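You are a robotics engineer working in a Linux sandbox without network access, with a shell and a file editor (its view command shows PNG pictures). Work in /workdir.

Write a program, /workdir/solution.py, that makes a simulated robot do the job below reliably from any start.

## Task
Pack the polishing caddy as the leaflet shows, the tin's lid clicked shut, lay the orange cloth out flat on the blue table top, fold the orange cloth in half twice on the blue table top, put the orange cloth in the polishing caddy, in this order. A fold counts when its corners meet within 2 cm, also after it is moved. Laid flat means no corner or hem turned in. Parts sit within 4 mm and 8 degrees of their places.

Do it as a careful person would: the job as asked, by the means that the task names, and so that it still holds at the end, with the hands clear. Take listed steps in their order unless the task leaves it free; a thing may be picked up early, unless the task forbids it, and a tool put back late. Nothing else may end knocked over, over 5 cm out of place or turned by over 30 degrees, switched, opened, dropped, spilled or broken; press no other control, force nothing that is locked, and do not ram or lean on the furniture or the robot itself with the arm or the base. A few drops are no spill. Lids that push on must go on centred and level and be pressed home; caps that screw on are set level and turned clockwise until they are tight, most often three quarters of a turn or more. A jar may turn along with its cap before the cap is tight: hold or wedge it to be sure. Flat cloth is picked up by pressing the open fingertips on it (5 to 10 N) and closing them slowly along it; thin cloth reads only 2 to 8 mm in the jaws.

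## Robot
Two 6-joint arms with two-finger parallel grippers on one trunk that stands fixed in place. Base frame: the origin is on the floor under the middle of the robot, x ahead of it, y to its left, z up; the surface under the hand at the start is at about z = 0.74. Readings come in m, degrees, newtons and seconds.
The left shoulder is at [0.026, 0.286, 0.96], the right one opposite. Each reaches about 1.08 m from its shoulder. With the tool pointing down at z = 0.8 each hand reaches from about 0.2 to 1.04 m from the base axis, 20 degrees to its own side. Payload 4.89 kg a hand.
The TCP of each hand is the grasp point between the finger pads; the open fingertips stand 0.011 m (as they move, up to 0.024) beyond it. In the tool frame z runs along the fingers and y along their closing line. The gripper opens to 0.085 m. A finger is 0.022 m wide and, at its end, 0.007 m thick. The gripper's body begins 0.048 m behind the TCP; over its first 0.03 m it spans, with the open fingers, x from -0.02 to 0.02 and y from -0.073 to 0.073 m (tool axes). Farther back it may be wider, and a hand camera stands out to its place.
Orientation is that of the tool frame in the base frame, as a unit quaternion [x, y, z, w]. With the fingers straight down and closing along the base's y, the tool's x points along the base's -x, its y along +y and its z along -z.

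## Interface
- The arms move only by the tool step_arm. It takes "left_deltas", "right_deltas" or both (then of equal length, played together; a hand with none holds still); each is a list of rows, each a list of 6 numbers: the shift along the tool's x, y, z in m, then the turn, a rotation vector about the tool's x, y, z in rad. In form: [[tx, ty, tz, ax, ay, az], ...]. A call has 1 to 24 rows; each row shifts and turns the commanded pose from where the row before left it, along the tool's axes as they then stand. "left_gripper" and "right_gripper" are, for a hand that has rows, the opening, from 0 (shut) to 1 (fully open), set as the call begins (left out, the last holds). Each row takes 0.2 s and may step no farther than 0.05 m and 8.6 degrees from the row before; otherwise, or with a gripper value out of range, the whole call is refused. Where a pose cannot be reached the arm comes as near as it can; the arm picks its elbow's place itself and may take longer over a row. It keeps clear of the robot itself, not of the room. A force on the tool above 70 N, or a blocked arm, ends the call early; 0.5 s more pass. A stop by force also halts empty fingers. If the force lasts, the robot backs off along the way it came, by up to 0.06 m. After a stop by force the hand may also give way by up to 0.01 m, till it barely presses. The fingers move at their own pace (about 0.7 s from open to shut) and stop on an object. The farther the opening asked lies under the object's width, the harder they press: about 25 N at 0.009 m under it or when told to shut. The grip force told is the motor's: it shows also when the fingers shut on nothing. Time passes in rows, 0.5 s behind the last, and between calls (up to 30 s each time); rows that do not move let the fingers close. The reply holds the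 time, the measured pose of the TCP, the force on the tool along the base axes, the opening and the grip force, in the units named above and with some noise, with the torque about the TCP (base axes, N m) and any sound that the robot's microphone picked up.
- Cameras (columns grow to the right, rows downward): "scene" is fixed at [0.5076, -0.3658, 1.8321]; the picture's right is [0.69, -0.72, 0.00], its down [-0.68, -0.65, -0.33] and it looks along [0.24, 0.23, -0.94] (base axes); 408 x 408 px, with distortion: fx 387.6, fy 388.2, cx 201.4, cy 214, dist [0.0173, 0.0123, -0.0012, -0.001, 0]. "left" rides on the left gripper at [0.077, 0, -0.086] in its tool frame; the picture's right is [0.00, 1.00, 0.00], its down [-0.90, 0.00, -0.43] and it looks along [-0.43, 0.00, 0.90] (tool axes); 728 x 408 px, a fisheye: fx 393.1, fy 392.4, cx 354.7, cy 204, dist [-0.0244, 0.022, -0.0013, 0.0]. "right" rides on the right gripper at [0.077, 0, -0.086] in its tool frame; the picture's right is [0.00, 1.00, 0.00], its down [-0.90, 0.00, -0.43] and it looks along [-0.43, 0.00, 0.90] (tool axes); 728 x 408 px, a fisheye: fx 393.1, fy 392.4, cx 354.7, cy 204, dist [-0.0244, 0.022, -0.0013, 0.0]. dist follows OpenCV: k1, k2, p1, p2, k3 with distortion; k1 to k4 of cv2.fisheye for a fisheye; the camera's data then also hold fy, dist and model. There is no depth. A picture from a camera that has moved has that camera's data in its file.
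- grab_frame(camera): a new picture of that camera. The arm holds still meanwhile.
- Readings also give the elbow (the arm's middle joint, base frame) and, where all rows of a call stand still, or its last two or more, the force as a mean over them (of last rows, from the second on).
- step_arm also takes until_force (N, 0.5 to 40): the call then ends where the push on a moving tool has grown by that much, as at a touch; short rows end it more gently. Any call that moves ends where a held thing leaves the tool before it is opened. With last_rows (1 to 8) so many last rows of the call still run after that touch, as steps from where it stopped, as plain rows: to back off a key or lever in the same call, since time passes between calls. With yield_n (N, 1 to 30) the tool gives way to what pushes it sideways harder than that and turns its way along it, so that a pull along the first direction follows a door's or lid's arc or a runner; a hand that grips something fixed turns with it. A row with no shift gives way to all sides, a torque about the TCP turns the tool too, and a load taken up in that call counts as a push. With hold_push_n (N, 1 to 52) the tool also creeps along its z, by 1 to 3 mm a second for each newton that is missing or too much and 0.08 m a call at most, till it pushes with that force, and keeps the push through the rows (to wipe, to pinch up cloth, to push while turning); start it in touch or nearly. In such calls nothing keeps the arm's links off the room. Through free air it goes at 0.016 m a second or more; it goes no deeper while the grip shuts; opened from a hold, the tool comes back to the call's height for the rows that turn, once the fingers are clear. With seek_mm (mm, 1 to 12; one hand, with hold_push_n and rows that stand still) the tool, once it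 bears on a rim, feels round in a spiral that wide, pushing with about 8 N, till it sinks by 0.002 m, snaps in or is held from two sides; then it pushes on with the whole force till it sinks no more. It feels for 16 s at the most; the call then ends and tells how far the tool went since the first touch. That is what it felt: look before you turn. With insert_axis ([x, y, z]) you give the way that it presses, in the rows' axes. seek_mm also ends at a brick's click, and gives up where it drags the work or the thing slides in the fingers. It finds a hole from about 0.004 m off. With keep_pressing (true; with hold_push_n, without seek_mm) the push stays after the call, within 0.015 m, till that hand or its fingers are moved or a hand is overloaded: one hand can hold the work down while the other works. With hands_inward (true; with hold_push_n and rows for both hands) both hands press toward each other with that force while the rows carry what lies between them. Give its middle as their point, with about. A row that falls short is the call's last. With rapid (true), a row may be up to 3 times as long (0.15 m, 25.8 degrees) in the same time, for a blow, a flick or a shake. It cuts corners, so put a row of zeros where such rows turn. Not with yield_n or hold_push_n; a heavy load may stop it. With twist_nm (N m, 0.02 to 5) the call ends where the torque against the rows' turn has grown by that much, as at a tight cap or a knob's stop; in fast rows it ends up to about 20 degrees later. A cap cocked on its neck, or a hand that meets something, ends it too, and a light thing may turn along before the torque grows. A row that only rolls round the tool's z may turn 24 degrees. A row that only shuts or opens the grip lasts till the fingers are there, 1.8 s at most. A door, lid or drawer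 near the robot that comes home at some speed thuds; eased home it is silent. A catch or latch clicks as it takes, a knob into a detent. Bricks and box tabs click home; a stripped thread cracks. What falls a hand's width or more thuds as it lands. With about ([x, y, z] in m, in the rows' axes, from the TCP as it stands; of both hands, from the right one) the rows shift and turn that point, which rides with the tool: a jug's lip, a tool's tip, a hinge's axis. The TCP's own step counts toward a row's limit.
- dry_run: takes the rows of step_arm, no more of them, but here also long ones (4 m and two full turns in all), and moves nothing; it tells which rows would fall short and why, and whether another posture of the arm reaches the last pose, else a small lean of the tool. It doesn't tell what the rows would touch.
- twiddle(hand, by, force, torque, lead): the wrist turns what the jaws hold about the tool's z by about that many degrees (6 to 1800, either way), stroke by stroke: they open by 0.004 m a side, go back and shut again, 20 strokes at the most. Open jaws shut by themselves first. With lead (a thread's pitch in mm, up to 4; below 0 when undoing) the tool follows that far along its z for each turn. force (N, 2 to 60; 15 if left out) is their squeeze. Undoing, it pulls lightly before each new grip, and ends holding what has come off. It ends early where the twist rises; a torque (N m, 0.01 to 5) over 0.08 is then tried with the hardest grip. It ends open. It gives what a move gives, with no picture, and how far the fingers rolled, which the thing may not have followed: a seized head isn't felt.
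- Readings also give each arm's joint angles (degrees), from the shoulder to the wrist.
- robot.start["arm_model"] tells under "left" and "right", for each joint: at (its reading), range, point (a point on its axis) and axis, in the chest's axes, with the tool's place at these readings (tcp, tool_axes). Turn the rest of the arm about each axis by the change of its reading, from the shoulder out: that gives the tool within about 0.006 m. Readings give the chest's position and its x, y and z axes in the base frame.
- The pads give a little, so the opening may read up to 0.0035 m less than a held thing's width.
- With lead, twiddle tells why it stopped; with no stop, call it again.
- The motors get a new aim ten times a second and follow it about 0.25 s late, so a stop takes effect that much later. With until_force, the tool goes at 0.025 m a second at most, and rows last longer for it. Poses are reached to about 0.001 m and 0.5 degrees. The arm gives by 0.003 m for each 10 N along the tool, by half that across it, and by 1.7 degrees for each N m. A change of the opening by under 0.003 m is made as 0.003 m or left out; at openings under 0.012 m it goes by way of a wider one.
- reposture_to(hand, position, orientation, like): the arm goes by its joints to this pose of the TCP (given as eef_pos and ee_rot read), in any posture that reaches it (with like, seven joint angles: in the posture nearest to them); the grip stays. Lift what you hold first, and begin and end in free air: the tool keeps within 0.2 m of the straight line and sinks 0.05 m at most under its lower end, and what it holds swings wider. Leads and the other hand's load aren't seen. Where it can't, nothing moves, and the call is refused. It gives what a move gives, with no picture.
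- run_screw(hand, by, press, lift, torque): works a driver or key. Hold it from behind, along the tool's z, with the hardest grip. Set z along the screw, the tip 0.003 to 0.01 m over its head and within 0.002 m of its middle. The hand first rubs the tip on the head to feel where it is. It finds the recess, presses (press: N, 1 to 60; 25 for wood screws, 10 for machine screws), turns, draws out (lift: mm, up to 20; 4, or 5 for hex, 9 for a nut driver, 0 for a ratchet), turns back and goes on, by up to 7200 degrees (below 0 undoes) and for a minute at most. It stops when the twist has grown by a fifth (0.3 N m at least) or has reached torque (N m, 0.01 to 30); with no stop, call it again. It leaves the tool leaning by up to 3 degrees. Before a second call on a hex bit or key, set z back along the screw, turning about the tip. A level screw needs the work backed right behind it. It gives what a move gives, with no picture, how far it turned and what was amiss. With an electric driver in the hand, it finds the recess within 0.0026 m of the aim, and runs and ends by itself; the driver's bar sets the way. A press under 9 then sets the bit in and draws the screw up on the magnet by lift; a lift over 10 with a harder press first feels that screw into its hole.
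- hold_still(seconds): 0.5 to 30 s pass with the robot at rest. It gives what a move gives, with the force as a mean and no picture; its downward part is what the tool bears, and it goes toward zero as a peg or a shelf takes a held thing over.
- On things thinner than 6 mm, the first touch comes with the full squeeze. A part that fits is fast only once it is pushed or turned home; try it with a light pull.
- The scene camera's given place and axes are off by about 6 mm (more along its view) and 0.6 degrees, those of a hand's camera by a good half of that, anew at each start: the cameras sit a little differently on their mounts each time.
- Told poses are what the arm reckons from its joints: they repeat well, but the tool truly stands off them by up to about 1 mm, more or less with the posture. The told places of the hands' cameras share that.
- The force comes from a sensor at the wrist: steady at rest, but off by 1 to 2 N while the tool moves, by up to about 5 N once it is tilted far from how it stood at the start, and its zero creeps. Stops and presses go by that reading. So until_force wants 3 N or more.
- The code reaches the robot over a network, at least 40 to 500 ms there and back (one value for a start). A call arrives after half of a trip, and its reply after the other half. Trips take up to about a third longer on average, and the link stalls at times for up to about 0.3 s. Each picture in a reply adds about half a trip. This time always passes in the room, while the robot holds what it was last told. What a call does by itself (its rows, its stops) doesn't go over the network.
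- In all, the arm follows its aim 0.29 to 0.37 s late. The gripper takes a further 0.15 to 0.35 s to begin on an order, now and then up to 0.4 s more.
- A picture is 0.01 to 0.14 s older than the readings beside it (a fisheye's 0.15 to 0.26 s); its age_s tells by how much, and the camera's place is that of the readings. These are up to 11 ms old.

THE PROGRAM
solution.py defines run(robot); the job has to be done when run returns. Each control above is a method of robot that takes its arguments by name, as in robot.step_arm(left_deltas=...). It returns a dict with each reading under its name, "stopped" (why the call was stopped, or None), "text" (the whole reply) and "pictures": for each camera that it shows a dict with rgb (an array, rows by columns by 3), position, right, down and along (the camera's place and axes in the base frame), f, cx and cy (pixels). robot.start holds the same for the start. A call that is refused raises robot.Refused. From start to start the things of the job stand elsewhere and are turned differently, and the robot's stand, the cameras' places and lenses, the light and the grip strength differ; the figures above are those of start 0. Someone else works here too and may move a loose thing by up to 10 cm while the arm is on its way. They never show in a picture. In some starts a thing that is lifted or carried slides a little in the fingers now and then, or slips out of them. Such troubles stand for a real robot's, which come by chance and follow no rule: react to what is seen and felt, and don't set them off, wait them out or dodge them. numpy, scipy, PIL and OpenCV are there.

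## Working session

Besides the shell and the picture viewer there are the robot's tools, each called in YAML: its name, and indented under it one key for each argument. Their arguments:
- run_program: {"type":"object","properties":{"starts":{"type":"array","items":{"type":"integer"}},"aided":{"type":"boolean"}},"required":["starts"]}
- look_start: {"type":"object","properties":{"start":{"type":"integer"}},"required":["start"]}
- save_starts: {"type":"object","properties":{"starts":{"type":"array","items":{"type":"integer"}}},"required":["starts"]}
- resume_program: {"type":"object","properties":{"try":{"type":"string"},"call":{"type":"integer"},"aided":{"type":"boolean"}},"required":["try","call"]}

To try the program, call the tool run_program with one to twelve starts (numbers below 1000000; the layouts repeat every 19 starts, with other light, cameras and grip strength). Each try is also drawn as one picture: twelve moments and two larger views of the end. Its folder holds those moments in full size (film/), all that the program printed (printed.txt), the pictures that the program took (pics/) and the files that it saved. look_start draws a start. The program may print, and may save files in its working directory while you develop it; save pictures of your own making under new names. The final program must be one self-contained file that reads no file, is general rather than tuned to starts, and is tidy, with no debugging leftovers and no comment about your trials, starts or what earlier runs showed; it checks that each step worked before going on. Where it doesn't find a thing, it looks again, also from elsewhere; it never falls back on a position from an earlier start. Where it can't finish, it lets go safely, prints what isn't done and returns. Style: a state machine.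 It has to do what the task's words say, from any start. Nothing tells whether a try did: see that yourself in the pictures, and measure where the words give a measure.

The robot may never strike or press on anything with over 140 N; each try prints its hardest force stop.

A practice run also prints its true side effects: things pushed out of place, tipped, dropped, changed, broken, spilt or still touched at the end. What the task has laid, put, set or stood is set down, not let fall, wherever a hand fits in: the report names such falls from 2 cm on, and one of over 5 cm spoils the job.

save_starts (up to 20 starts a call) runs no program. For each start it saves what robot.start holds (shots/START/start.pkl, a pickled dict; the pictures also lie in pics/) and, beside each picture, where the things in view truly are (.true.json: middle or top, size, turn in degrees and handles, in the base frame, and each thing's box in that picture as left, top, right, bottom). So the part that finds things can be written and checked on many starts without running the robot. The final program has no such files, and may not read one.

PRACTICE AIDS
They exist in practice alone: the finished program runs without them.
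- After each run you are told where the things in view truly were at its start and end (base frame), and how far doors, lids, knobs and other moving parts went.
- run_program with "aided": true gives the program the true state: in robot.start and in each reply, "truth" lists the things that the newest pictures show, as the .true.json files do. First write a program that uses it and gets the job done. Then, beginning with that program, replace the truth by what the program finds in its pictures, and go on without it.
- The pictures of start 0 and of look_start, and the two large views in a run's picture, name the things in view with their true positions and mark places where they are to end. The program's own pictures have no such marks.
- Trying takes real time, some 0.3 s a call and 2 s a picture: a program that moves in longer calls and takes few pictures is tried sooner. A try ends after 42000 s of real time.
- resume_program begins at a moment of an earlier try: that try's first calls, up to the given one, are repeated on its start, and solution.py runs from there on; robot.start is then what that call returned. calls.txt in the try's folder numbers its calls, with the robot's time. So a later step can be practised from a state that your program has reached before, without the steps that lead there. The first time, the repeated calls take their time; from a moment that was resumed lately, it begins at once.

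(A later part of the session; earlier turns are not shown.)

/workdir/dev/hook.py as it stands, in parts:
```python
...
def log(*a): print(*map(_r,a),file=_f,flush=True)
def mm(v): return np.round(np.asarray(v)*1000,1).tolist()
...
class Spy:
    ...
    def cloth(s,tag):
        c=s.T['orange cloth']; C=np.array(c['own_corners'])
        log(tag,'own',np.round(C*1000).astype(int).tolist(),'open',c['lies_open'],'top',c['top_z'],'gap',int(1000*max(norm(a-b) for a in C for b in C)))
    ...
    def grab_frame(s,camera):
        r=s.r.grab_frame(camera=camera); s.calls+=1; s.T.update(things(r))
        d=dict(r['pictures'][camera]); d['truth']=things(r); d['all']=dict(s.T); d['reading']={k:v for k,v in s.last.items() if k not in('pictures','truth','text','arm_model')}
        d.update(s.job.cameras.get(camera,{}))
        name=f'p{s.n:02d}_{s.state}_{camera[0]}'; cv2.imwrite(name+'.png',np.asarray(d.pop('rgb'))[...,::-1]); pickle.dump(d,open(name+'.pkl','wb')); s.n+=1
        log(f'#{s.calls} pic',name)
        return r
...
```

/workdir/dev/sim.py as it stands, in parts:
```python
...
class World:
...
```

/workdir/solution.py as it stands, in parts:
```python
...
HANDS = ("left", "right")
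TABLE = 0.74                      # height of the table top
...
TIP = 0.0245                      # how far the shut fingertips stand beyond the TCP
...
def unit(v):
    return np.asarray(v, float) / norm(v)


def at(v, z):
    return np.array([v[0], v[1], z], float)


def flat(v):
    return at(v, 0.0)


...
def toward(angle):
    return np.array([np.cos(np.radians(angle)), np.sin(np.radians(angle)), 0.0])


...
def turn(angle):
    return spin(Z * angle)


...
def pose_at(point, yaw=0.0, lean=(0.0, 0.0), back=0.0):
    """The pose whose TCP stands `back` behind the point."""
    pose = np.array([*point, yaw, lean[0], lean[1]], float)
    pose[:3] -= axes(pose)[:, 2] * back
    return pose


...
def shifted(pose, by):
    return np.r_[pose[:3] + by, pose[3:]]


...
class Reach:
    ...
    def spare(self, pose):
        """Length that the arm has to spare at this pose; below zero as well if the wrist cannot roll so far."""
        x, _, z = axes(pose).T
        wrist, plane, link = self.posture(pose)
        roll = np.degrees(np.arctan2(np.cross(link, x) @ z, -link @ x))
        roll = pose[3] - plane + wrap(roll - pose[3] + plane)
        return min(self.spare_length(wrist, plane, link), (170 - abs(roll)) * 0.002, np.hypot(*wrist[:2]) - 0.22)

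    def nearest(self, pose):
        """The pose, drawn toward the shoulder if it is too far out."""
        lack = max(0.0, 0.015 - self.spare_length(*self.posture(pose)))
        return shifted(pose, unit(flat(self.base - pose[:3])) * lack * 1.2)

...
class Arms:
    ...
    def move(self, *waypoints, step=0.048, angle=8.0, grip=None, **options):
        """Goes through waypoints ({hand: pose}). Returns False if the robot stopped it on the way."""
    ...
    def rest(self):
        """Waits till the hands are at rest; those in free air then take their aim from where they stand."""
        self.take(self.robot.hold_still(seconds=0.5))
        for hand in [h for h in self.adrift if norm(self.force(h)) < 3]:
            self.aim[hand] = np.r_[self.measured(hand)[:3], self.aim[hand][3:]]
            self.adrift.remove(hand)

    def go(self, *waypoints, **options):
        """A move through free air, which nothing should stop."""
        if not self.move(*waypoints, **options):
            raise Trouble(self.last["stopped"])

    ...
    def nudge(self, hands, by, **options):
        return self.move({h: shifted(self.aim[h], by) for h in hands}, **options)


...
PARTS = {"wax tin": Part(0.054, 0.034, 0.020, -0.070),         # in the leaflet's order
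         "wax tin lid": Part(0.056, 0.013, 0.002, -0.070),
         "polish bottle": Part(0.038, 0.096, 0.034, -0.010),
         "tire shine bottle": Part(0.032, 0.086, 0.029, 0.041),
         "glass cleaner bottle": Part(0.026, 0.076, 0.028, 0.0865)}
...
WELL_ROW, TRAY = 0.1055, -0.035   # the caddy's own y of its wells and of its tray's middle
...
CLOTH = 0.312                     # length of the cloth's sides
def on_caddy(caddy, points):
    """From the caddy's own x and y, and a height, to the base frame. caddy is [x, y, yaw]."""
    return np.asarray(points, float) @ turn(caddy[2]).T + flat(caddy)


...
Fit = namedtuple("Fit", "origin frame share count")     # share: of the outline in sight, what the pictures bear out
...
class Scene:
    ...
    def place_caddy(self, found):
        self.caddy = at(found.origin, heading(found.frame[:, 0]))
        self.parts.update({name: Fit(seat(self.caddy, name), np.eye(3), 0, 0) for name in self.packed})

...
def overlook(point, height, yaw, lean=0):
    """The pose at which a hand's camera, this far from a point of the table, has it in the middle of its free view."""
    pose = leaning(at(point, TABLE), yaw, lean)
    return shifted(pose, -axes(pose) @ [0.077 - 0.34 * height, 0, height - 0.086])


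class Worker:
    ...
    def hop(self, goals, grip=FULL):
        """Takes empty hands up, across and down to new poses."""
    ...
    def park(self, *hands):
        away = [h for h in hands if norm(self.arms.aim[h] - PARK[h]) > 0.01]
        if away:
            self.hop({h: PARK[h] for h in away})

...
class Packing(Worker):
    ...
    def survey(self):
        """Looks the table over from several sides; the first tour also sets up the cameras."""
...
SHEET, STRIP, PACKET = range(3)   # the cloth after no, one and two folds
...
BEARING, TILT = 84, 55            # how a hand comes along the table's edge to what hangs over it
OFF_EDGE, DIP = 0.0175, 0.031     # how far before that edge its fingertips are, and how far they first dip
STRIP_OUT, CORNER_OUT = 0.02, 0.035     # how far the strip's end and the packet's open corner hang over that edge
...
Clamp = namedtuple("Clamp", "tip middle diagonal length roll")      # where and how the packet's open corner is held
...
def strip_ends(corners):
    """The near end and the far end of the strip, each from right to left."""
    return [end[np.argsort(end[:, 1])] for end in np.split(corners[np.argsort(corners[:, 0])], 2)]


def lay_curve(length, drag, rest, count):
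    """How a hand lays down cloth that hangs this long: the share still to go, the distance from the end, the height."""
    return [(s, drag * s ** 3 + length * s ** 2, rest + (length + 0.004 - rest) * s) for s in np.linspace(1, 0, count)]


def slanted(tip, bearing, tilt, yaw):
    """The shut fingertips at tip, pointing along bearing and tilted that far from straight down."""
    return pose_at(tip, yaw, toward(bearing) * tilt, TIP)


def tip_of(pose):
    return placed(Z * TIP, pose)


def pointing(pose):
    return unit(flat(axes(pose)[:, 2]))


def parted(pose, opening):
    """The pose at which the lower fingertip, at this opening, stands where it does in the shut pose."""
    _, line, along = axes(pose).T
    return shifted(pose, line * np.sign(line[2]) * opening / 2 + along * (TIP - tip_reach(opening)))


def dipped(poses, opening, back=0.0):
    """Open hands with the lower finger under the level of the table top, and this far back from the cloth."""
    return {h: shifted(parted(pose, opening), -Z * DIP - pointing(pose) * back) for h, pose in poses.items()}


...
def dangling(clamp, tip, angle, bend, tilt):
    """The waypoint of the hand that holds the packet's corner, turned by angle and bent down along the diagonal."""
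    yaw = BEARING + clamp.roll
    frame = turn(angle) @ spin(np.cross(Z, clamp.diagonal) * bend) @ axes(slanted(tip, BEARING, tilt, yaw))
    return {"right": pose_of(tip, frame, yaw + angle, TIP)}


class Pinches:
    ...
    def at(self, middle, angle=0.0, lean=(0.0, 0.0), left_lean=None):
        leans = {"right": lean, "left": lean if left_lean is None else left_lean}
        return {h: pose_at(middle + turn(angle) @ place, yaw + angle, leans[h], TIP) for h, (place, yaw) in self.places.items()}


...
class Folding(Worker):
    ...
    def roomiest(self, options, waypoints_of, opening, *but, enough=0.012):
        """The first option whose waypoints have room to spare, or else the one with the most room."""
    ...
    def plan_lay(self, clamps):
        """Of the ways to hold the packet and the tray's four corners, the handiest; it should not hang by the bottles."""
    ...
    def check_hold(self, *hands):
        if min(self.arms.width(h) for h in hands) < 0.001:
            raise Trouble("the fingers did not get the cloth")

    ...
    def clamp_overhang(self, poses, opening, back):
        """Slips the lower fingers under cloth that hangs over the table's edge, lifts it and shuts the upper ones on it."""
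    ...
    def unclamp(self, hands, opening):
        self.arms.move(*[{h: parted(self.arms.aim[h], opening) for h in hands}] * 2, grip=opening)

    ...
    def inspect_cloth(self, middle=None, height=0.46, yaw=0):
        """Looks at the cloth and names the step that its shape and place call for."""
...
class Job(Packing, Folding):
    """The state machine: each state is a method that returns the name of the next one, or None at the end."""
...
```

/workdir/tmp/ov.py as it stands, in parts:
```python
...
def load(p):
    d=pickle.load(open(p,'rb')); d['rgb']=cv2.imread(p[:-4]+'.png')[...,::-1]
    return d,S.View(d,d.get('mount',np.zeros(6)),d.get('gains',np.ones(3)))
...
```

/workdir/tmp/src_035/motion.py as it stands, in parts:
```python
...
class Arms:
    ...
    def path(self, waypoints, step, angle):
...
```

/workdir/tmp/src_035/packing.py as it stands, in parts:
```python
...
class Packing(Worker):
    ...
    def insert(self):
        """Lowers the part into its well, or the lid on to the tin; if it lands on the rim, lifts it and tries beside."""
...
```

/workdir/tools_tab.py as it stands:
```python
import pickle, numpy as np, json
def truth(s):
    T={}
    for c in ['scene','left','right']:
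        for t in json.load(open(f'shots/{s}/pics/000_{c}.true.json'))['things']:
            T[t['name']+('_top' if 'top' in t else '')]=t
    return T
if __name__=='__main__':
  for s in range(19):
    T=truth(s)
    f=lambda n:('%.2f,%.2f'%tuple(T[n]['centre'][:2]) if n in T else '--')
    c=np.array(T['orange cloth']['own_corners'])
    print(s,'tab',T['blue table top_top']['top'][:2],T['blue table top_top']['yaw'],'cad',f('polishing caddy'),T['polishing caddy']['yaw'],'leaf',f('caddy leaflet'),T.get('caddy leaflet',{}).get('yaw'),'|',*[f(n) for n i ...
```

```bash
cd /workdir && cat dev/sim.py dev/fake.py tmp/t5.py mont.py show.sh; ls shots | head -100 | tr '\n' ' '; python3 -c "
import json
d=json.load(open('shots/16/pics/000_scene.true.json')) if __import__('os').path.exists('shots/16/pics/000_scene.true.json') else None
print(d)"; ls shots/16 shots/16/pics
```

```text
"""Kinematic world with perception stubbed by the truth: catches Python errors and planning dead ends."""
import sys,pickle,os,time; sys.path.insert(0,'/workdir'); os.chdir('/workdir')
from tools_tab import truth
for _f in 'motion pack vision finders scene packing folding job'.split(): exec(compile(open(f'/workdir/src/{_f}.py').read(),f'/workdir/src/{_f}.py','exec'))
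class World:
    class Refused(Exception): pass
    def __init__(s,n):
        s.n=n; os.chdir('/workdir'); s.start=pickle.load(open(f'shots/{n}/start.pkl','rb')); T=s.T=truth(n); os.chdir('/workdir/tmp')
        s.st=dict(s.start); s.t=0; s.held={}; s.reach={h:Reach(s.start,h) for h in HANDS}; s.yaw={h:0 for h in HANDS}; s.least=(1,); s.pics=0
        s.parts={k:Fit(np.array(T[k]['centre'])-Z*PARTS[k].height/2,np.eye(3),1,99) for k in PARTS}
        for k,p in s.parts.items(): p.origin[2]=TABLE
        K=T['polishing caddy']; s.caddy=np.array([*K['centre'][:2],K['yaw']]); s.edge=T['blue table top_top']['top'][0]-0.4
        s.cloth=np.array(T['orange cloth']['corners']); s.cloth[:,2]=TABLE+0.003
    def pose(s,h):
        p=pose_of(s.st[h+'_eef_pos'],Rotation.from_quat(s.st[h+'_ee_rot']).as_matrix(),s.yaw[h]); s.yaw[h]=p[3]; return p
    def step_arm(s,**k):
        s.st=dict(s.st); n=0; s.st['stopped']=None; s.st['text']=''
        import json; json.dumps(k)
        for h in HANDS:
            if h+'_deltas' not in k: continue
            p=np.array(s.st[h+'_eef_pos']); Q=Rotation.from_quat(s.st[h+'_ee_rot']); rows=k[h+'_deltas']; n=len(rows); assert 1<=n<=24
            if h+'_gripper' in k:
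                w=k[h+'_gripper']*FULL
                if h in s.held and w>PARTS[s.held[h][0]].width: 
                    name=s.held.pop(h)[0]
                if h not in s.held:
                    for name,f in s.parts.items():
                        if name==s.job.name and s.state=='fetch' and norm(f.origin-p)<0.07 and w<PARTS[name].width<s.st[h+'_width']: s.held[h]=(name,Q.inv().apply(f.origin-p),Q.as_matrix().T@f.frame)
                s.st[h+'_width']=PARTS[s.held[h][0]].width if h in s.held else max(w,0.004*(s.state in('spread','fold_once','fold_again','take_packet')))
            for r in rows:
                assert norm(np.array(r[:3]))<=0.05 and np.degrees(norm(np.array(r[3:])))<=8.6,r
                p=p+Q.apply(r[:3]); Q=Q*Rotation.from_rotvec(r[3:]); s.st[h+'_eef_pos']=p; s.st[h+'_ee_rot']=Q.as_quat()
                s.least=min(s.least,(round(s.reach[h].spare(s.pose(h)),3),s.state,h))
                if h in s.held:
                    name,o,f=s.held[h]; foot=p+Q.apply(o); floor=seat(s.caddy,name)[2] if norm(flat(foot-seat(s.caddy,name)))<0.003 else TABLE
                    if 'until_force' in k and foot[2]<floor: p[2]+=floor-foot[2]; foot[2]=floor; s.st['stopped']='force'
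                    s.parts[name]=Fit(foot,Q.as_matrix()@f,1,99)
                    if s.st['stopped']: break
        if k.get('hold_push_n',0)>40: s.st['text']='heard: snap'
        s.t+=n*0.2+0.8; s.st['clock']=round(s.t,1)
        return s.st
    def grab_frame(s,camera): s.pics+=1; s.t+=0.5; return {'pictures':s.start['pictures'],'text':'','stopped':None}
    def hold_still(s,seconds): s.t+=0.8; s.st=dict(s.st,text='',stopped=None); return s.st
calibrate=lambda v:np.zeros(6)
balance=lambda v:np.ones(3)
fit_seat=lambda v,c,name:W.parts[name]._replace(share=float(norm(W.parts[name].origin-seat(c,name))<0.004))
def fit_held(view,name,pose,grip,loose): return W.parts[name]
find_edge=lambda v:W.edge
LEAF=pickle.load(open('/workdir/tmp/leaflets.pkl','rb'))
def find_leaflet(v,e):
    if W.n%19 in LEAF: return LEAF[W.n%19][-1]
    L=W.T.get('caddy leaflet')
    return np.vstack([as_posts(outline(rectangle(-.21,.21,-d,d,z),0.03)@turn(L['yaw']).T+flat(L['centre']),0.01) for d,z in((.09,.80),(.06,.89),(.03,1.0))]) if L else np.zeros((0,4))
fit_caddy=find_caddy=lambda *a:Fit(at(W.caddy,TABLE),turn(W.caddy[2]),1,99)
refit=find_part=lambda v,name,*a:W.parts[name]
fit=lambda v,p,o,f,*a:Fit(o,f,1,99)
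def find_cloth(v,m,*a):
    z=TABLE+0.003; h=CLOTH/2; box=lambda c,a,b,w=0:rectangle(-a,a,-b,b,0)@turn(w).T+at(c,z); st=W.state; J=W.job
    if st=='spread': W.cloth=box(m,h,h)
    if st=='pull_strip' or st=='fold_once' and J.shape==STRIP: W.cloth=box(m,h,h/2)
    if st=='fold_again': W.cloth=box(m,h/2,h/2)
    if st=='swing_packet': W.cloth=box(m,h/2,h/2,-150+135)
    if st=='check_all': W.cloth=box(on_caddy(W.caddy,[0,TRAY,0]),h/2,h/2,W.caddy[2])
    return Cloth(W.cloth,W.cloth,cv2.contourArea(W.cloth[:,:2].astype(np.float32)),True)
_m=Job.margin
def margin(J,*a):
    r=_m(J,*a); W.trace.append('%.0f'%(r*1000)) if W.state=='lay_packet' else 0; return r
Job.margin=margin
def play(n,setup=None):
    global W
    W=World(n); J=W.job=Job(W); state='survey'; W.trace=[]
    if setup: setup(W)
    for _ in range(60):
        W.state=state; t=time.process_time(); nxt=getattr(J,state)(); dt=time.process_time()-t
        W.trace.append(state[:6]+(J.plan.hand[0].upper()+'%d'%lean_of(J.plan.pick) if state=='fetch' and nxt!='inspect_cloth' else '')+('(%.1fs)'%dt if dt>1 else '')+('[%d,%d,%d]'%(J.clamp.roll,J.angle,J.plan_lay([J.clamp])[3]) if state=='lay_packet' else '')); state=nxt
        if state is None: break
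    print(n,'edge %.2f'%W.edge,'t',round(W.t),'pics',W.pics,W.least,J.undone(),' '.join(t for t in W.trace if not t.startswith(('check_','insert','press','survey')) or '(' in t))
if __name__=='__main__':
    for n in map(int,sys.argv[1:]):
        try: play(n)
        except Exception:
            import traceback; print(n,W.trace,traceback.format_exc()[-700:])
"""Kinematic stand-in for catching plain Python errors before a real try."""
import sys,pickle,json,os,numpy as np
from scipy.spatial.transform import Rotation as R
sys.path.insert(0,'/workdir')
from tools_tab import truth
class Fake:
    class Refused(Exception): pass
    def __init__(s,n):
        os.chdir('/workdir'); s.start=pickle.load(open(f'shots/{n}/start.pkl','rb')); s.T=list(truth(n).values()); s.start['truth']=s.T; os.chdir('/workdir/tmp')
        s.st=dict(s.start); s.t=0
    def step_arm(s,**k):
        s.st=dict(s.st); n=0
        for h in('left','right'):
            if h+'_deltas' not in k: continue
            p=np.array(s.st[h+'_eef_pos']); Q=R.from_quat(s.st[h+'_ee_rot']); rows=k[h+'_deltas']; n=len(rows); assert 1<=n<=24
            for r in rows:
                assert np.linalg.norm(r[:3])<=0.05 and np.degrees(np.linalg.norm(r[3:]))<=8.6,r
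                p=p+Q.apply(r[:3]); Q=Q*R.from_rotvec(r[3:])
            s.st[h+'_eef_pos']=p.round(4); s.st[h+'_ee_rot']=Q.as_quat()
        s.t+=n*0.2+0.8; s.st['clock']=round(s.t,1); s.st['stopped']=None; s.st['text']=''
        return s.st
    def grab_frame(s,camera): return {'pictures':s.start['pictures'],'truth':s.T,'text':'','stopped':None}
    def hold_still(s,seconds): return s.st
import os,sys; sys.path.insert(0,'/workdir/dev'); sys.argv=['x']
src=open('/workdir/dev/sim.py').read().split("if __name__")[0]; exec(src)
os.chdir('/workdir/tmp'); exec(open('/workdir/dev/hook.py').read())
W=World(3); W.trace=[]; W.start['truth']=list(W.T.values()); spy=Spy(W); J=W.job=Job(spy)
World.state=property(lambda s:spy.state)
J.run()
import sys,numpy as np,cv2
from PIL import Image
def mont(files,out,cols=2,scale=1.0,gamma=1.0):
    ims=[]
    for f in files:
        im=np.array(Image.open(f).convert('RGB')) if isinstance(f,str) else f
        im=(255*(im/255.)**gamma).astype(np.uint8)
        if scale!=1: im=cv2.resize(im,None,fx=scale,fy=scale,interpolation=cv2.INTER_CUBIC if scale>1 else cv2.INTER_AREA)
        if isinstance(f,str): cv2.putText(im,f.split('/')[-1][:-4],(4,14),0,0.5,(255,0,255),1)
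        ims.append(im)
    H=max(i.shape[0] for i in ims);W=max(i.shape[1] for i in ims)
    ims=[np.pad(i,((0,H-i.shape[0]),(0,W-i.shape[1]),(0,0))) for i in ims]
    while len(ims)%cols: ims.append(np.zeros_like(ims[0]))
    Image.fromarray(np.vstack([np.hstack(ims[i:i+cols]) for i in range(0,len(ims),cols)])).save(out)
if __name__=='__main__':
    mont(sys.argv[4:],'tmp/m.png',int(sys.argv[1]),float(sys.argv[2]),float(sys.argv[3]))
#!/bin/sh
# show.sh RUN START 'from-regex' N : N lines of the log from the first match
grep -A$4 -m1 "$3" runs/$1_start$2/log.txt | sed "s/stopped in row.*as much as.*/STOP/; s/{'until_force': /{uf /; s/'hold_push_n'/hp/; s/'right_gripper'/rg/; s/'left_gripper'/lg/; s/^ *//" | cut -c1-190
0 1 10 1000 1001 1002 1003 1004 1005 1006 1007 1008 1009 1010 1011 1012 1013 1014 1015 1016 1017 1018 1019 1020 1021 1022 1023 1024 1025 1026 1027 1028 1029 1030 1031 1032 1033 1034 1035 1036 1037 1038 1039 1040 1041 1042 1043 1044 1045 1046 1047 1048 1049 1050 1051 1052 1053 1054 1055 1056 1057 1058 1059 1060 1061 1062 1063 1064 1065 1066 1067 1068 1069 1070 1071 1072 1073 1074 1075 1076 1077 1078 1079 11 111 12 13 130 14 149 15 16 168 17 18 187 2 206 225 3 {'time_s': 0.0, 'things': [{'name': 'polishing caddy', 'centre': [0.789, -0.351, 0.755], 'size': [0.22, 0.281, 0.03], 'yaw': 21.0, 'tilt': 0, 'foot_top_z': [0.74, 0.77], 'box': [204, 118, 270, 184]}, {'name': 'wax tin', 'centre': [0.74, 0.288, 0.757], 'size': [0.054, 0.054, 0.034], 'yaw': -71.0, 'tilt': 0, 'foot_top_z': [0.74, 0.774], 'box': [151, 279, 169, 299]}, {'name': 'polish bottle', 'centre': [0.84, 0.263, 0.788], 'size': [0.038, 0.038, 0.096], 'yaw': -67.0, 'tilt': 0, 'foot_top_z': [0.74, 0.836], 'box': [129, 254, 144, 277]}, {'name': 'tire shine bottle', 'centre': [0.956, 0.225, 0.783], 'size':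 [0.032, 0.032, 0.086], 'yaw': 150.0, 'tilt': 0, 'foot_top_z': [0.74, 0.826], 'box': [107, 232, 119, 253]}, {'name': 'glass cleaner bottle', 'centre': [0.62, 0.373, 0.778], 'size': [0.026, 0.026, 0.076], 'yaw': 99.0, 'tilt': 0, 'foot_top_z': [0.74, 0.816], 'box': [175, 316, 184, 334]}, {'name': 'wax tin lid', 'centre': [0.595, 0.231, 0.746], 'size': [0.056, 0.056, 0.013], 'yaw': -145.0, 'tilt': 0, 'foot_top_z': [0.74, 0.753], 'box': [201, 286, 219, 304]}, {'name': 'orange cloth', 'centre': [0.658, 0.021, 0.743], 'corners': [[0.52, 0.133, 0.741], [0.546, -0.173, 0.747], [0.823, 0.049, 0.757], [0.827, 0.153, 0.741]], 'top_z': 0.763, 'own_corners': [[0.52, 0.133, 0.741], [0.546, -0.173, 0.747], [0.639, 0.113, 0.742], [0.827, 0.153, 0.741]], 'lies_open': 0.64, 'box': [159, 208, 277, 281]}, {'name': 'blue table top', 'top': [0.86, -0.02, 0.74], 'size': [1.38, 0.78], 'yaw': -90.0}, {'name': 'polishing caddy', 'top': [0.801, -0.383, 0.744], 'size': [0.21, 0.202], 'yaw': 21.0}]}
shots/16:
pics
start.pkl

shots/16/pics:
000_left.json
000_left.png
000_left.true.json
000_right.json
000_right.png
000_right.true.json
000_scene.json
000_scene.png
000_scene.true.json
```

```bash
cd /workdir && grep -n "def survey" -A42 src/packing.py; grep -n "class View" -A40 src/vision.py | head -70; python3 - <<'E'
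import sys; sys.path.insert(0,'.')
from tools_tab import truth
import numpy as np
for n in range(19):
    T=truth(n); K=T['polishing caddy']
    print(n,'edge %.2f'%(T['blue table top_top']['top'][0]-.4),'caddy',K['centre'][:2],K['yaw'],[T[k]['centre'][:2] for k in ('wax tin','wax tin lid','polish bottle','tire shine bottle','glass cleaner bottle') if k in T])
E
```

```text
231:    def survey(self):
232-        """Looks the table over from several sides; the first tour also sets up the cameras."""
233-        scene, views = self.scene, {h: [] for h in HANDS}
234-        aside = (0.0, 0.0, -0.12, 0.12)[self.tours % 4]
235-        self.tours += 1
236-        for x, y, z, yaw in TOUR:
237-            self.hop({h: pose_at([x - abs(aside) / 2, y + middle + aside, z], yaw) for h, middle in zip(HANDS, (0.30, -0.32))})
238-            for h in HANDS:
239-                views[h].append(self.look(h))
240-        self.cameras = self.cameras or {h: {"gains": balance(views[h]), "mount": calibrate(views[h])} for h in HANDS}
241-        both = views["left"] + views["right"]
242-        scene.edge = scene.edge or find_edge(both)
243-        scene.leaflet = find_leaflet(both, scene.edge)
244-        scene.cloth = find_cloth(both, [scene.edge + 0.25, 0.0], 0.66) or scene.cloth
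245-        if not (scene.cloth and scene.update_caddy(views["right"])):
246-            raise Trouble("the cloth or the caddy is not in sight")
247-        missing = [name for name in scene.loose() if not scene.update_part(both, name)]
248-        if missing and (self.tours < 3 or missing[0] == scene.loose()[0]):
249-            raise Trouble("not in sight: " + ", ".join(missing))
250-        return "fetch"
251-
252-    def fetch(self):
253-        """Takes the next part, after a last look from just above it."""
254-        arms, scene = self.arms, self.scene
255-        if not scene.loose():
256-            return "inspect_cloth"
257-        name = self.name = scene.loose()[0]
258-        if name not in scene.parts:
259-            return "survey"
260-        if scene.in_seat(name):
261-            return "check_seat"
262-        arms.clicked &= name != LID
263-        _, hand, pick, _, next_step = self.plan = self.make_plan()
264-        self.park(OTHER[hand])
265-        self.hop({hand: shifted(pick, Z * 0.11)}, self.opening)
266-        view, before = self.look(hand), scene.parts[name]
267-        if not scene.update_part([view], name):
268-            raise Trouble(f"the {name} is gone")
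269-        place = scene.parts[name]
270-        if norm(place.origin - before.origin) > 0.008 or place.frame[:, 2] @ before.frame[:, 2] < 0.99:
271-            return "fetch"
272-        pose = shifted(pick, body(name, place).mean(0) - body(name, before).mean(0))
273-        arms.go({hand: shifted(pose, Z * (body(name, place)[:, 2].max() + 0.006 - placed(Z * TIP, pose)[2]))}, step=0.016)
57:class View:
58-    """A picture from a hand's fisheye camera: maps between the base frame and its pixels."""
59-
60-    def __init__(self, picture, mount=np.zeros(6), gains=np.ones(3)):
61-        self.picture = picture
62-        self.focal, self.centre = np.array([picture["f"], picture["fy"]]), np.array([picture["cx"], picture["cy"]])
63-        self.recolour(gains)
64-        self.remount(mount)
65-        self.clear = np.pad(np.ones(np.subtract(self.rgb.shape[:2], 4), bool), 2)
66-
67-    def hide(self, points):
68-        """Marks what lies behind these points as out of sight."""
69-        self.clear = self.clear & ~grow(filled(self.rgb.shape, self.pixels(points)), 4)
70-
71-    def hide_colour(self, colour):
72-        self.clear = self.clear & ~grow(grow(self.mask(colour) > 0, -1), 4)
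73-
74-    def hide_fingers(self, pose, opening):
75-        half, tip = opening / 2, tip_reach(opening)
76-        pad = box_points([-0.012, 0.012], [half - 0.001, half + 0.010], [tip + 0.001, tip - 0.038])
77-        knuckle = np.vstack([box_points([-0.012, 0.015], [half + 0.002, half + 0.018], [tip - 0.016]),
78-                             box_points([-0.02, 0.021], [half - 0.004, half + 0.029], [tip - 0.040]),
79-                             box_points([-0.02, 0.021], [0.004, half / 2 + 0.05], [tip - 0.08])])
80-        for piece, side in product((pad, knuckle), ([1, 1, 1], [1, -1, 1])):
81-            self.hide(placed(piece * side, pose))
82-
83-    def recolour(self, gains):
84-        """Scales red, green and blue, so that what was overexposed stays white."""
85-        self.rgb = np.minimum(np.asarray(self.picture["rgb"]) * gains / 255, min(*gains, 1.0)).astype(np.float32)
86-        self.hsv, self.masks = cv2.cvtColor(blur(self.rgb, 0.6), cv2.COLOR_RGB2HSV), {}
87-
88-    def remount(self, mount):
89-        """Places the camera: mount is its shift and turn from where it is said to be, in its own axes."""
90-        told = Rotation.from_matrix(np.column_stack([self.picture[k] for k in ("right", "down", "along")])).as_matrix()
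91-        self.origin = self.picture["position"] + told @ mount[:3]
92-        self.axes = told @ spin(mount[3:])
93-
94-    def bend(self, angle):
95-        return angle * np.polyval([*self.picture["dist"][3::-1], 1.0], angle ** 2)
96-
97-    def pixels(self, points):
0 edge 0.51 caddy [0.774, -0.425] 73.0 [[0.716, 0.205], [0.939, 0.093], [0.591, 0.156], [0.856, 0.299], [0.691, 0.088]]
1 edge 0.46 caddy [0.699, -0.376] 5.0 [[0.526, 0.289], [0.708, 0.239], [0.538, 0.153], [0.725, 0.394], [0.89, 0.328]]
2 edge 0.31 caddy [0.623, -0.321] 49.0 [[0.487, 0.24], [0.381, 0.307], [0.779, 0.235], [0.774, 0.177], [0.606, 0.449]]
3 edge 0.36 caddy [0.593, -0.405] -18.0 [[0.592, 0.236], [0.749, 0.343], [0.66, 0.149], [0.724, 0.156], [0.583, 0.358]]
4 edge 0.31 caddy [0.63, -0.284] 142.0 [[0.527, 0.323], [0.742, 0.356], [0.567, 0.542], [0.745, 0.13], [0.505, 0.425]]
5 edge 0.36 caddy [0.564, -0.453] 170.0 [[0.753, 0.336], [0.416, 0.161], [0.593, 0.206], [0.58, 0.375], [0.614, 0.322]]
6 edge 0.31 caddy [0.648, -0.296] 157.0 [[0.66, 0.492], [0.592, 0.376], [0.444, 0.236], [0.418, 0.472], [0.453, 0.312]]
7 edge 0.51 caddy [0.816, -0.272] 93.0 [[0.689, 0.354], [1.017, 0.191], [0.654, 0.226], [0.58, 0.271], [0.825, 0.342]]
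8 edge 0.51 caddy [0.796, -0.262] 1.0 [[0.662, 0.201], [0.601, 0.42], [0.769, 0.218], [0.548, 0.161], [0.553, 0.285]]
9 edge 0.36 caddy [0.6, -0.446] -173.0 [[0.56, 0.21], [0.574, 0.411], [0.868, 0.261], [0.704, 0.2], [0.751, 0.263]]
10 edge 0.46 caddy [0.772, -0.531] 123.0 [[0.734, 0.109], [0.584, 0.25], [0.917, 0.057], [0.803, 0.313], [0.849, 0.127]]
11 edge 0.51 caddy [0.805, -0.268] 99.0 [[0.939, 0.28], [0.951, 0.423], [0.794, 0.336], [0.783, 0.418], [0.586, 0.298]]
12 edge 0.41 caddy [0.69, -0.299] -76.0 [[0.715, 0.409], [0.528, 0.316], [0.701, 0.301], [0.624, 0.32], [0.58, 0.41]]
13 edge 0.46 caddy [0.763, -0.334] -9.0 [[0.588, 0.237], [0.768, 0.252], [0.523, 0.318], [0.583, 0.319], [0.834, 0.385]]
14 edge 0.46 caddy [0.635, -0.522] -17.0 [[0.928, 0.146], [0.624, 0.15], [0.833, 0.165], [0.808, 0.301], [0.501, 0.132]]
15 edge 0.41 caddy [0.714, -0.299] -33.0 [[0.68, 0.371], [0.748, 0.492], [0.56, 0.315], [0.588, 0.258], [0.602, 0.377]]
16 edge 0.46 caddy [0.789, -0.351] 21.0 [[0.74, 0.288], [0.595, 0.231], [0.84, 0.263], [0.956, 0.225], [0.62, 0.373]]
17 edge 0.41 caddy [0.699, -0.494] 166.0 [[0.484, 0.134], [0.886, 0.215], [0.674, 0.169], [0.613, 0.214], [0.533, 0.36]]
18 edge 0.41 caddy [0.67, -0.4] -25.0 [[0.701, 0.392], [0.64, 0.298], [0.714, 0.211], [0.928, 0.166], [0.861, 0.141]]
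```

```bash
cd /workdir && cat > dev/e17.py <<'E'

# ---- cloth-only experiment
V={}
def dump(J,name):
    S=J.scene
    pickle.dump(dict(edge=S.edge,caddy=S.caddy,cloth=tuple(S.cloth),leaflet=S.leaflet,cameras=J.cameras,shape=J.shape,open_corner=J.open_corner,aim=J.arms.aim,state=name,calls=J.robot.calls),open(f'state_{name}_{J.robot.calls}.pkl','wb'))
def clear(J):
    A=J.arms; T=J.robot.T; P=sorted([np.array(T[n]['centre']) for n in PARTS if n in T],key=lambda p:-p[1]); lim=0.55
    for p in P:
        if p[0]>J.scene.edge+0.46 or p[1]>lim or A.reach['left'].spare(pose_at(at(p-Y*0.05,0.88)))<0.005: continue
        a=pose_at(at(p-Y*0.05,TABLE+0.006),90,back=TIP); b=shifted(a,Y*(lim+0.02-p[1])); b[0]=min(b[0],0.85)
        A.move(*[{'left':w} for w in (shifted(a,Z*0.11),a,b,shifted(b,Z*0.11))],grip=0.018,step=0.035)
    J.scene.parts={}; J.scene.packed=list(PARTS); J.scene.place_caddy(Fit(at(J.scene.caddy,TABLE),turn(J.scene.caddy[2]),1,99))
def page_turn(edge, near, far, last_tilt):
    along, waypoints = unit((far - near).sum(0)), [{} for _ in range(25)]
    across = np.cross(Z, along)
    for hand, side, corner, goal in zip(("right", "left"), (1, -1), near, far):
        start = np.array([edge - OFF_EDGE, corner[1] + side * 0.018, TABLE + 0.008])
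        beyond, inset = (start - goal) @ along + CLOTH + 0.0095 + V['lb']*(side<0), (start - corner) @ across - 0.004 * (side > 0)
        end = at(goal - along * beyond + across * inset, TABLE + 0.014)
        for waypoint, t in zip(waypoints, np.linspace(0, 1, len(waypoints))):
            bearing = side * (BEARING + (180 - 2 * BEARING) * t)
            share = 0.25 * (1 - np.cos(np.pi * t)) + 0.5 * t
            if V['H'] is None: h=0.1 * (share / 0.36) ** 0.8 * abs((1 - share) / 0.64) ** 1.45
            else:
                if t>0.5:
                    q=(t-0.5)*np.pi; share=0.5+0.5*np.sin(q)**(2/V['p']); h=V['H']*abs(np.cos(q))**(2/V['p'])
                else: h=V['H']*(2*share)**0.85
            tip = start + (end - start) * share + Z * h
            waypoint[hand] = slanted(tip, bearing, TILT + (last_tilt - TILT) * t, bearing + 90 - side * 180 * t)
    return waypoints
def snap(J,tag,*cams):
    spy=J.robot; old=spy.state; spy.state=tag; J.arms.rest()
    for c in cams: spy.grab_frame(c)
    spy.cloth('   SNAP '+tag); spy.state=old
def side_views(J,tag,point):
    J.hop({'left':overlook(point+Y*0.05,0.22,-90,45),'right':overlook(point-Y*0.05,0.22,90,45)}); snap(J,tag,'left','right')
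def fold_again(J):
    dump(J,'fold_again'); spy=J.robot; spy.state='fold_again'; log('== fold_again call',spy.calls)
    arms, edge, (near, far) = J.arms, J.scene.edge, strip_ends(J.scene.cloth.exact); log('ends',mm(near[:,:2]),mm(far[:,:2]))
    tilt = J.roomiest((50, 45, 40), lambda tilt: page_turn(edge, near, far, tilt)[::2], 0.018)
    first, *rest = page_turn(edge, near, far, tilt)
    J.clamp_overhang(first, 0.066, 0.045)
    for k in range(0,24,6):
        arms.go(*rest[k:k+6], angle=8.5); snap(J,f'turn{k+6}','left','right') if k in(6,12,18) else 0
    J.unclamp(HANDS, 0.018)
    arms.go({h: shifted(arms.aim[h], -pointing(arms.aim[h]) * 0.042) for h in HANDS}, step=0.012)
    arms.nudge(HANDS, Z * 0.09)
    side_views(J,'side2',far.mean(0)-X*0.08)
    J.shape, J.open_corner = PACKET, far[0]
    out=J.inspect_cloth(far.mean(0) - X * CLOTH / 4, 0.34, 90); spy.cloth('   FOLD2'); return out
def lay_path(self, clamp, angle, first_tilt, last_tilt):
    way = turn(angle) @ clamp.diagonal
    end = on_caddy(self.scene.caddy, [0, TRAY, TABLE]) + turn(angle) @ flat(clamp.tip - clamp.middle) + way * 0.006
    return [dangling(clamp, end + way * ahead + Z * height, angle, 15 * share, last_tilt + (first_tilt - last_tilt) * share)
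            for share, ahead, height in lay_curve(clamp.length, V['drag'], V.get('rest',0.022), 15) + [(0.0, -self.bite - 0.014, 0.034)]]
def take_packet(J):
    dump(J,'take_packet'); spy=J.robot; spy.state='take_packet'; log('== take_packet call',spy.calls); spy.cloth('   BEFORE')
    arms, corner = J.arms, J.open_corner
    diagonal = unit(J.scene.cloth.corners.mean(0) - corner)
    tip, middle = np.array([J.scene.edge - OFF_EDGE, corner[1] + J.bite, TABLE + 0.006]), corner + diagonal * 0.111
    length = (middle - tip) @ diagonal + 0.111
    clamp = Clamp(tip, middle, diagonal, length, 90 if V['flip'] else -90)
    tilt = J.roomiest((55, 50, 45), lambda tilt: [dipped(dangling(clamp, tip, 0, 0, tilt), 0.068, 0.055)], 0.068)
    J.park("left")
    poses = dangling(clamp, tip, 0, 0, tilt)
    J.clamp_overhang(poses, 0.068, 0.031 + J.bite)
    arms.go(*[dangling(clamp, tip + diagonal * length * 0.7 * t * t + Z * (length + 0.06) * t, 0, 15 * t, tilt + (TILT - tilt) * t)
              for t in np.linspace(0, 1, 10)[1:]])
    J.check_hold("right")
    up=tip_of(arms.aim['right'])
    J.hop({'left':overlook(up+Y*0.06,0.26,-90,55)+np.r_[0,0,0.03,0,0,0]}); snap(J,'hang','left')
    if V['flip']:
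        b=toward(BEARING); M=2*np.outer(b,b)-np.eye(3); M[2,2]=1
        arms.go(*[dangling(clamp._replace(roll=90-180*t), up, 0, 15*abs(1-2*t)*(t<0.5), TILT) for t in np.linspace(0,1,24)[1:]],angle=8.5)
        clamp=Clamp(tip,tip+M@(middle-tip),M@diagonal,length,-90)
        arms.go(dangling(clamp,up,0,15,TILT)); snap(J,'flipped','left')
    J.park('left')
    J.clamp, J.angle = clamp, 0.0
    return "carry_packet"
def lay_packet(J):
    spy=J.robot; spy.state='lay_packet'; log('== lay_packet call',spy.calls)
    arms, plan = J.arms, J.plan_lay([J.clamp])
    first, *rest, out = J.lay_path(*plan)
    arms.go({"right": arms.reach["right"].nearest(shifted(first["right"], Z * 0.035))})
    tray=on_caddy(J.scene.caddy,[0,TRAY,TABLE])
    J.hop({'left':J.arms.reach['left'].nearest(overlook(tray,0.42,-80,35))}); snap(J,'lay0','left')
    way=[first]+rest
    for k in range(0,15,3): arms.go(*way[k:k+3], step=0.025); snap(J,f'lay{k+3}','left')
    J.unclamp(["right"], 0.022)
    pose = parted(out["right"], 0.022)
    arms.go({"right": pose}, step=0.008); snap(J,'layout','left')
    arms.go({"right": arms.reach["right"].nearest(np.r_[pose[:3] + Z * 0.08, pose[3], pose[4:] * 0.6])}, step=0.02)
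    J.park('left'); J.hop({"right": overlook(tray, 0.26, 0)}); snap(J,'end','right'); spy.cloth('   END')
Job.fold_again=fold_again; Job.lay_path=lay_path; Job.take_packet=take_packet; Job.lay_packet=lay_packet
def play(J,state):
    for _ in range(16):
        state=getattr(J,state)()
        if state is None or state in V.get('stop',()): break
def run(robot):
    global STRIP_OUT
    V.update(VARS[KEYS[round(float(robot.start['pictures']['scene']['position'].sum()),4)]]); log('VAR',V); STRIP_OUT=V['out']
    spy=Spy(robot); J=spy.job=Job(spy)
    J.survey(); clear(J); play(J,'inspect_cloth')
E
cat > tmp/mk17.py <<'E'
import sys,pickle
S=[16,35,54,73,92,111,130,149,168,187,206,225]
K={round(float(pickle.load(open(f'shots/{s}/start.pkl','rb'))['pictures']['scene']['position'].sum()),4):i for i,s in enumerate(S)}
s=''.join(open(f'src/{f}.py').read() for f in 'motion pack vision finders scene packing folding job'.split())
open('solution.py','w').write(s+open('dev/hook.py').read()+open('dev/e17.py').read()+f'\nKEYS={K}\nVARS={sys.argv[1]}\n')
E
python3 tmp/mk17.py "[dict(H=H,p=p,lb=0.007,out=0.026,flip=f,drag=d) for H,p in((None,0),(0.135,2),(0.135,1.4)) for f,d in((0,.035),(0,.01),(1,.035),(1,.01))]"
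cat > tmp/t17.py <<'E'
import os,sys; sys.path.insert(0,'/workdir/dev'); sys.argv=['x']
src=open('/workdir/dev/sim.py').read().split("if __name__")[0]; exec(src)
os.chdir('/workdir/tmp'); exec(open('/workdir/dev/hook.py').read()); exec(open('/workdir/dev/e17.py').read())
tail=open('/workdir/solution.py').read().split('\nKEYS=')[1]; exec('KEYS='+tail)
for n in (16,168,225,130):
    W=World(n); W.trace=[]; W.start['truth']=list(W.T.values())
    _S=Spy.__init__
    def init(s,r,_S=_S): _S(s,r); W.spy=s; 
    Spy.__init__=init
    World.state=property(lambda s:s.spy.state); World.job=property(lambda s:s.spy.job)
    os.chdir('/workdir/tmp'); run(W); print(n,V,W.t,W.least); Spy.__init__=_S
E
python3 tmp/t17.py; grep -E "plan_lay|margin" tmp/log.txt | tail -20; rm -f tmp/p[0-9][0-9]_* tmp/state_*
```

```text
16 {'H': None, 'p': 0, 'lb': 0.007, 'out': 0.026, 'flip': 0, 'drag': 0.035} 321.0000000000001 (np.float64(0.044), 'take_packet', 'left')
168 {'H': 0.135, 'p': 1.4, 'lb': 0.007, 'out': 0.026, 'flip': 0, 'drag': 0.035} 321.0000000000001 (np.float64(0.044), 'take_packet', 'left')
225 {'H': 0.135, 'p': 1.4, 'lb': 0.007, 'out': 0.026, 'flip': 1, 'drag': 0.01} 330.3000000000001 (np.float64(0.019), 'lay_packet', 'right')
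130 {'H': 0.135, 'p': 2, 'lb': 0.007, 'out': 0.026, 'flip': 1, 'drag': 0.035} 329.9000000000001 (np.float64(0.019), 'lay_packet', 'right')
   . margin 0.0121
   . plan_lay -90 -54.0 55 40
   . margin 0.0117
   . margin 0.0102
   . margin 0.0258
   . margin 0.0298
   . margin 0.0341
   . margin 0.0157
   . plan_lay -90 18.0 55 40
   . margin 0.0157
   . plan_lay -90 18.0 55 40
   . margin 0.0117
   . margin 0.0102
   . margin 0.0258
   . margin 0.0298
   . margin 0.0341
   . margin 0.0157
   . plan_lay -90 18.0 55 40
   . margin 0.0157
   . plan_lay -90 18.0 55 40
```

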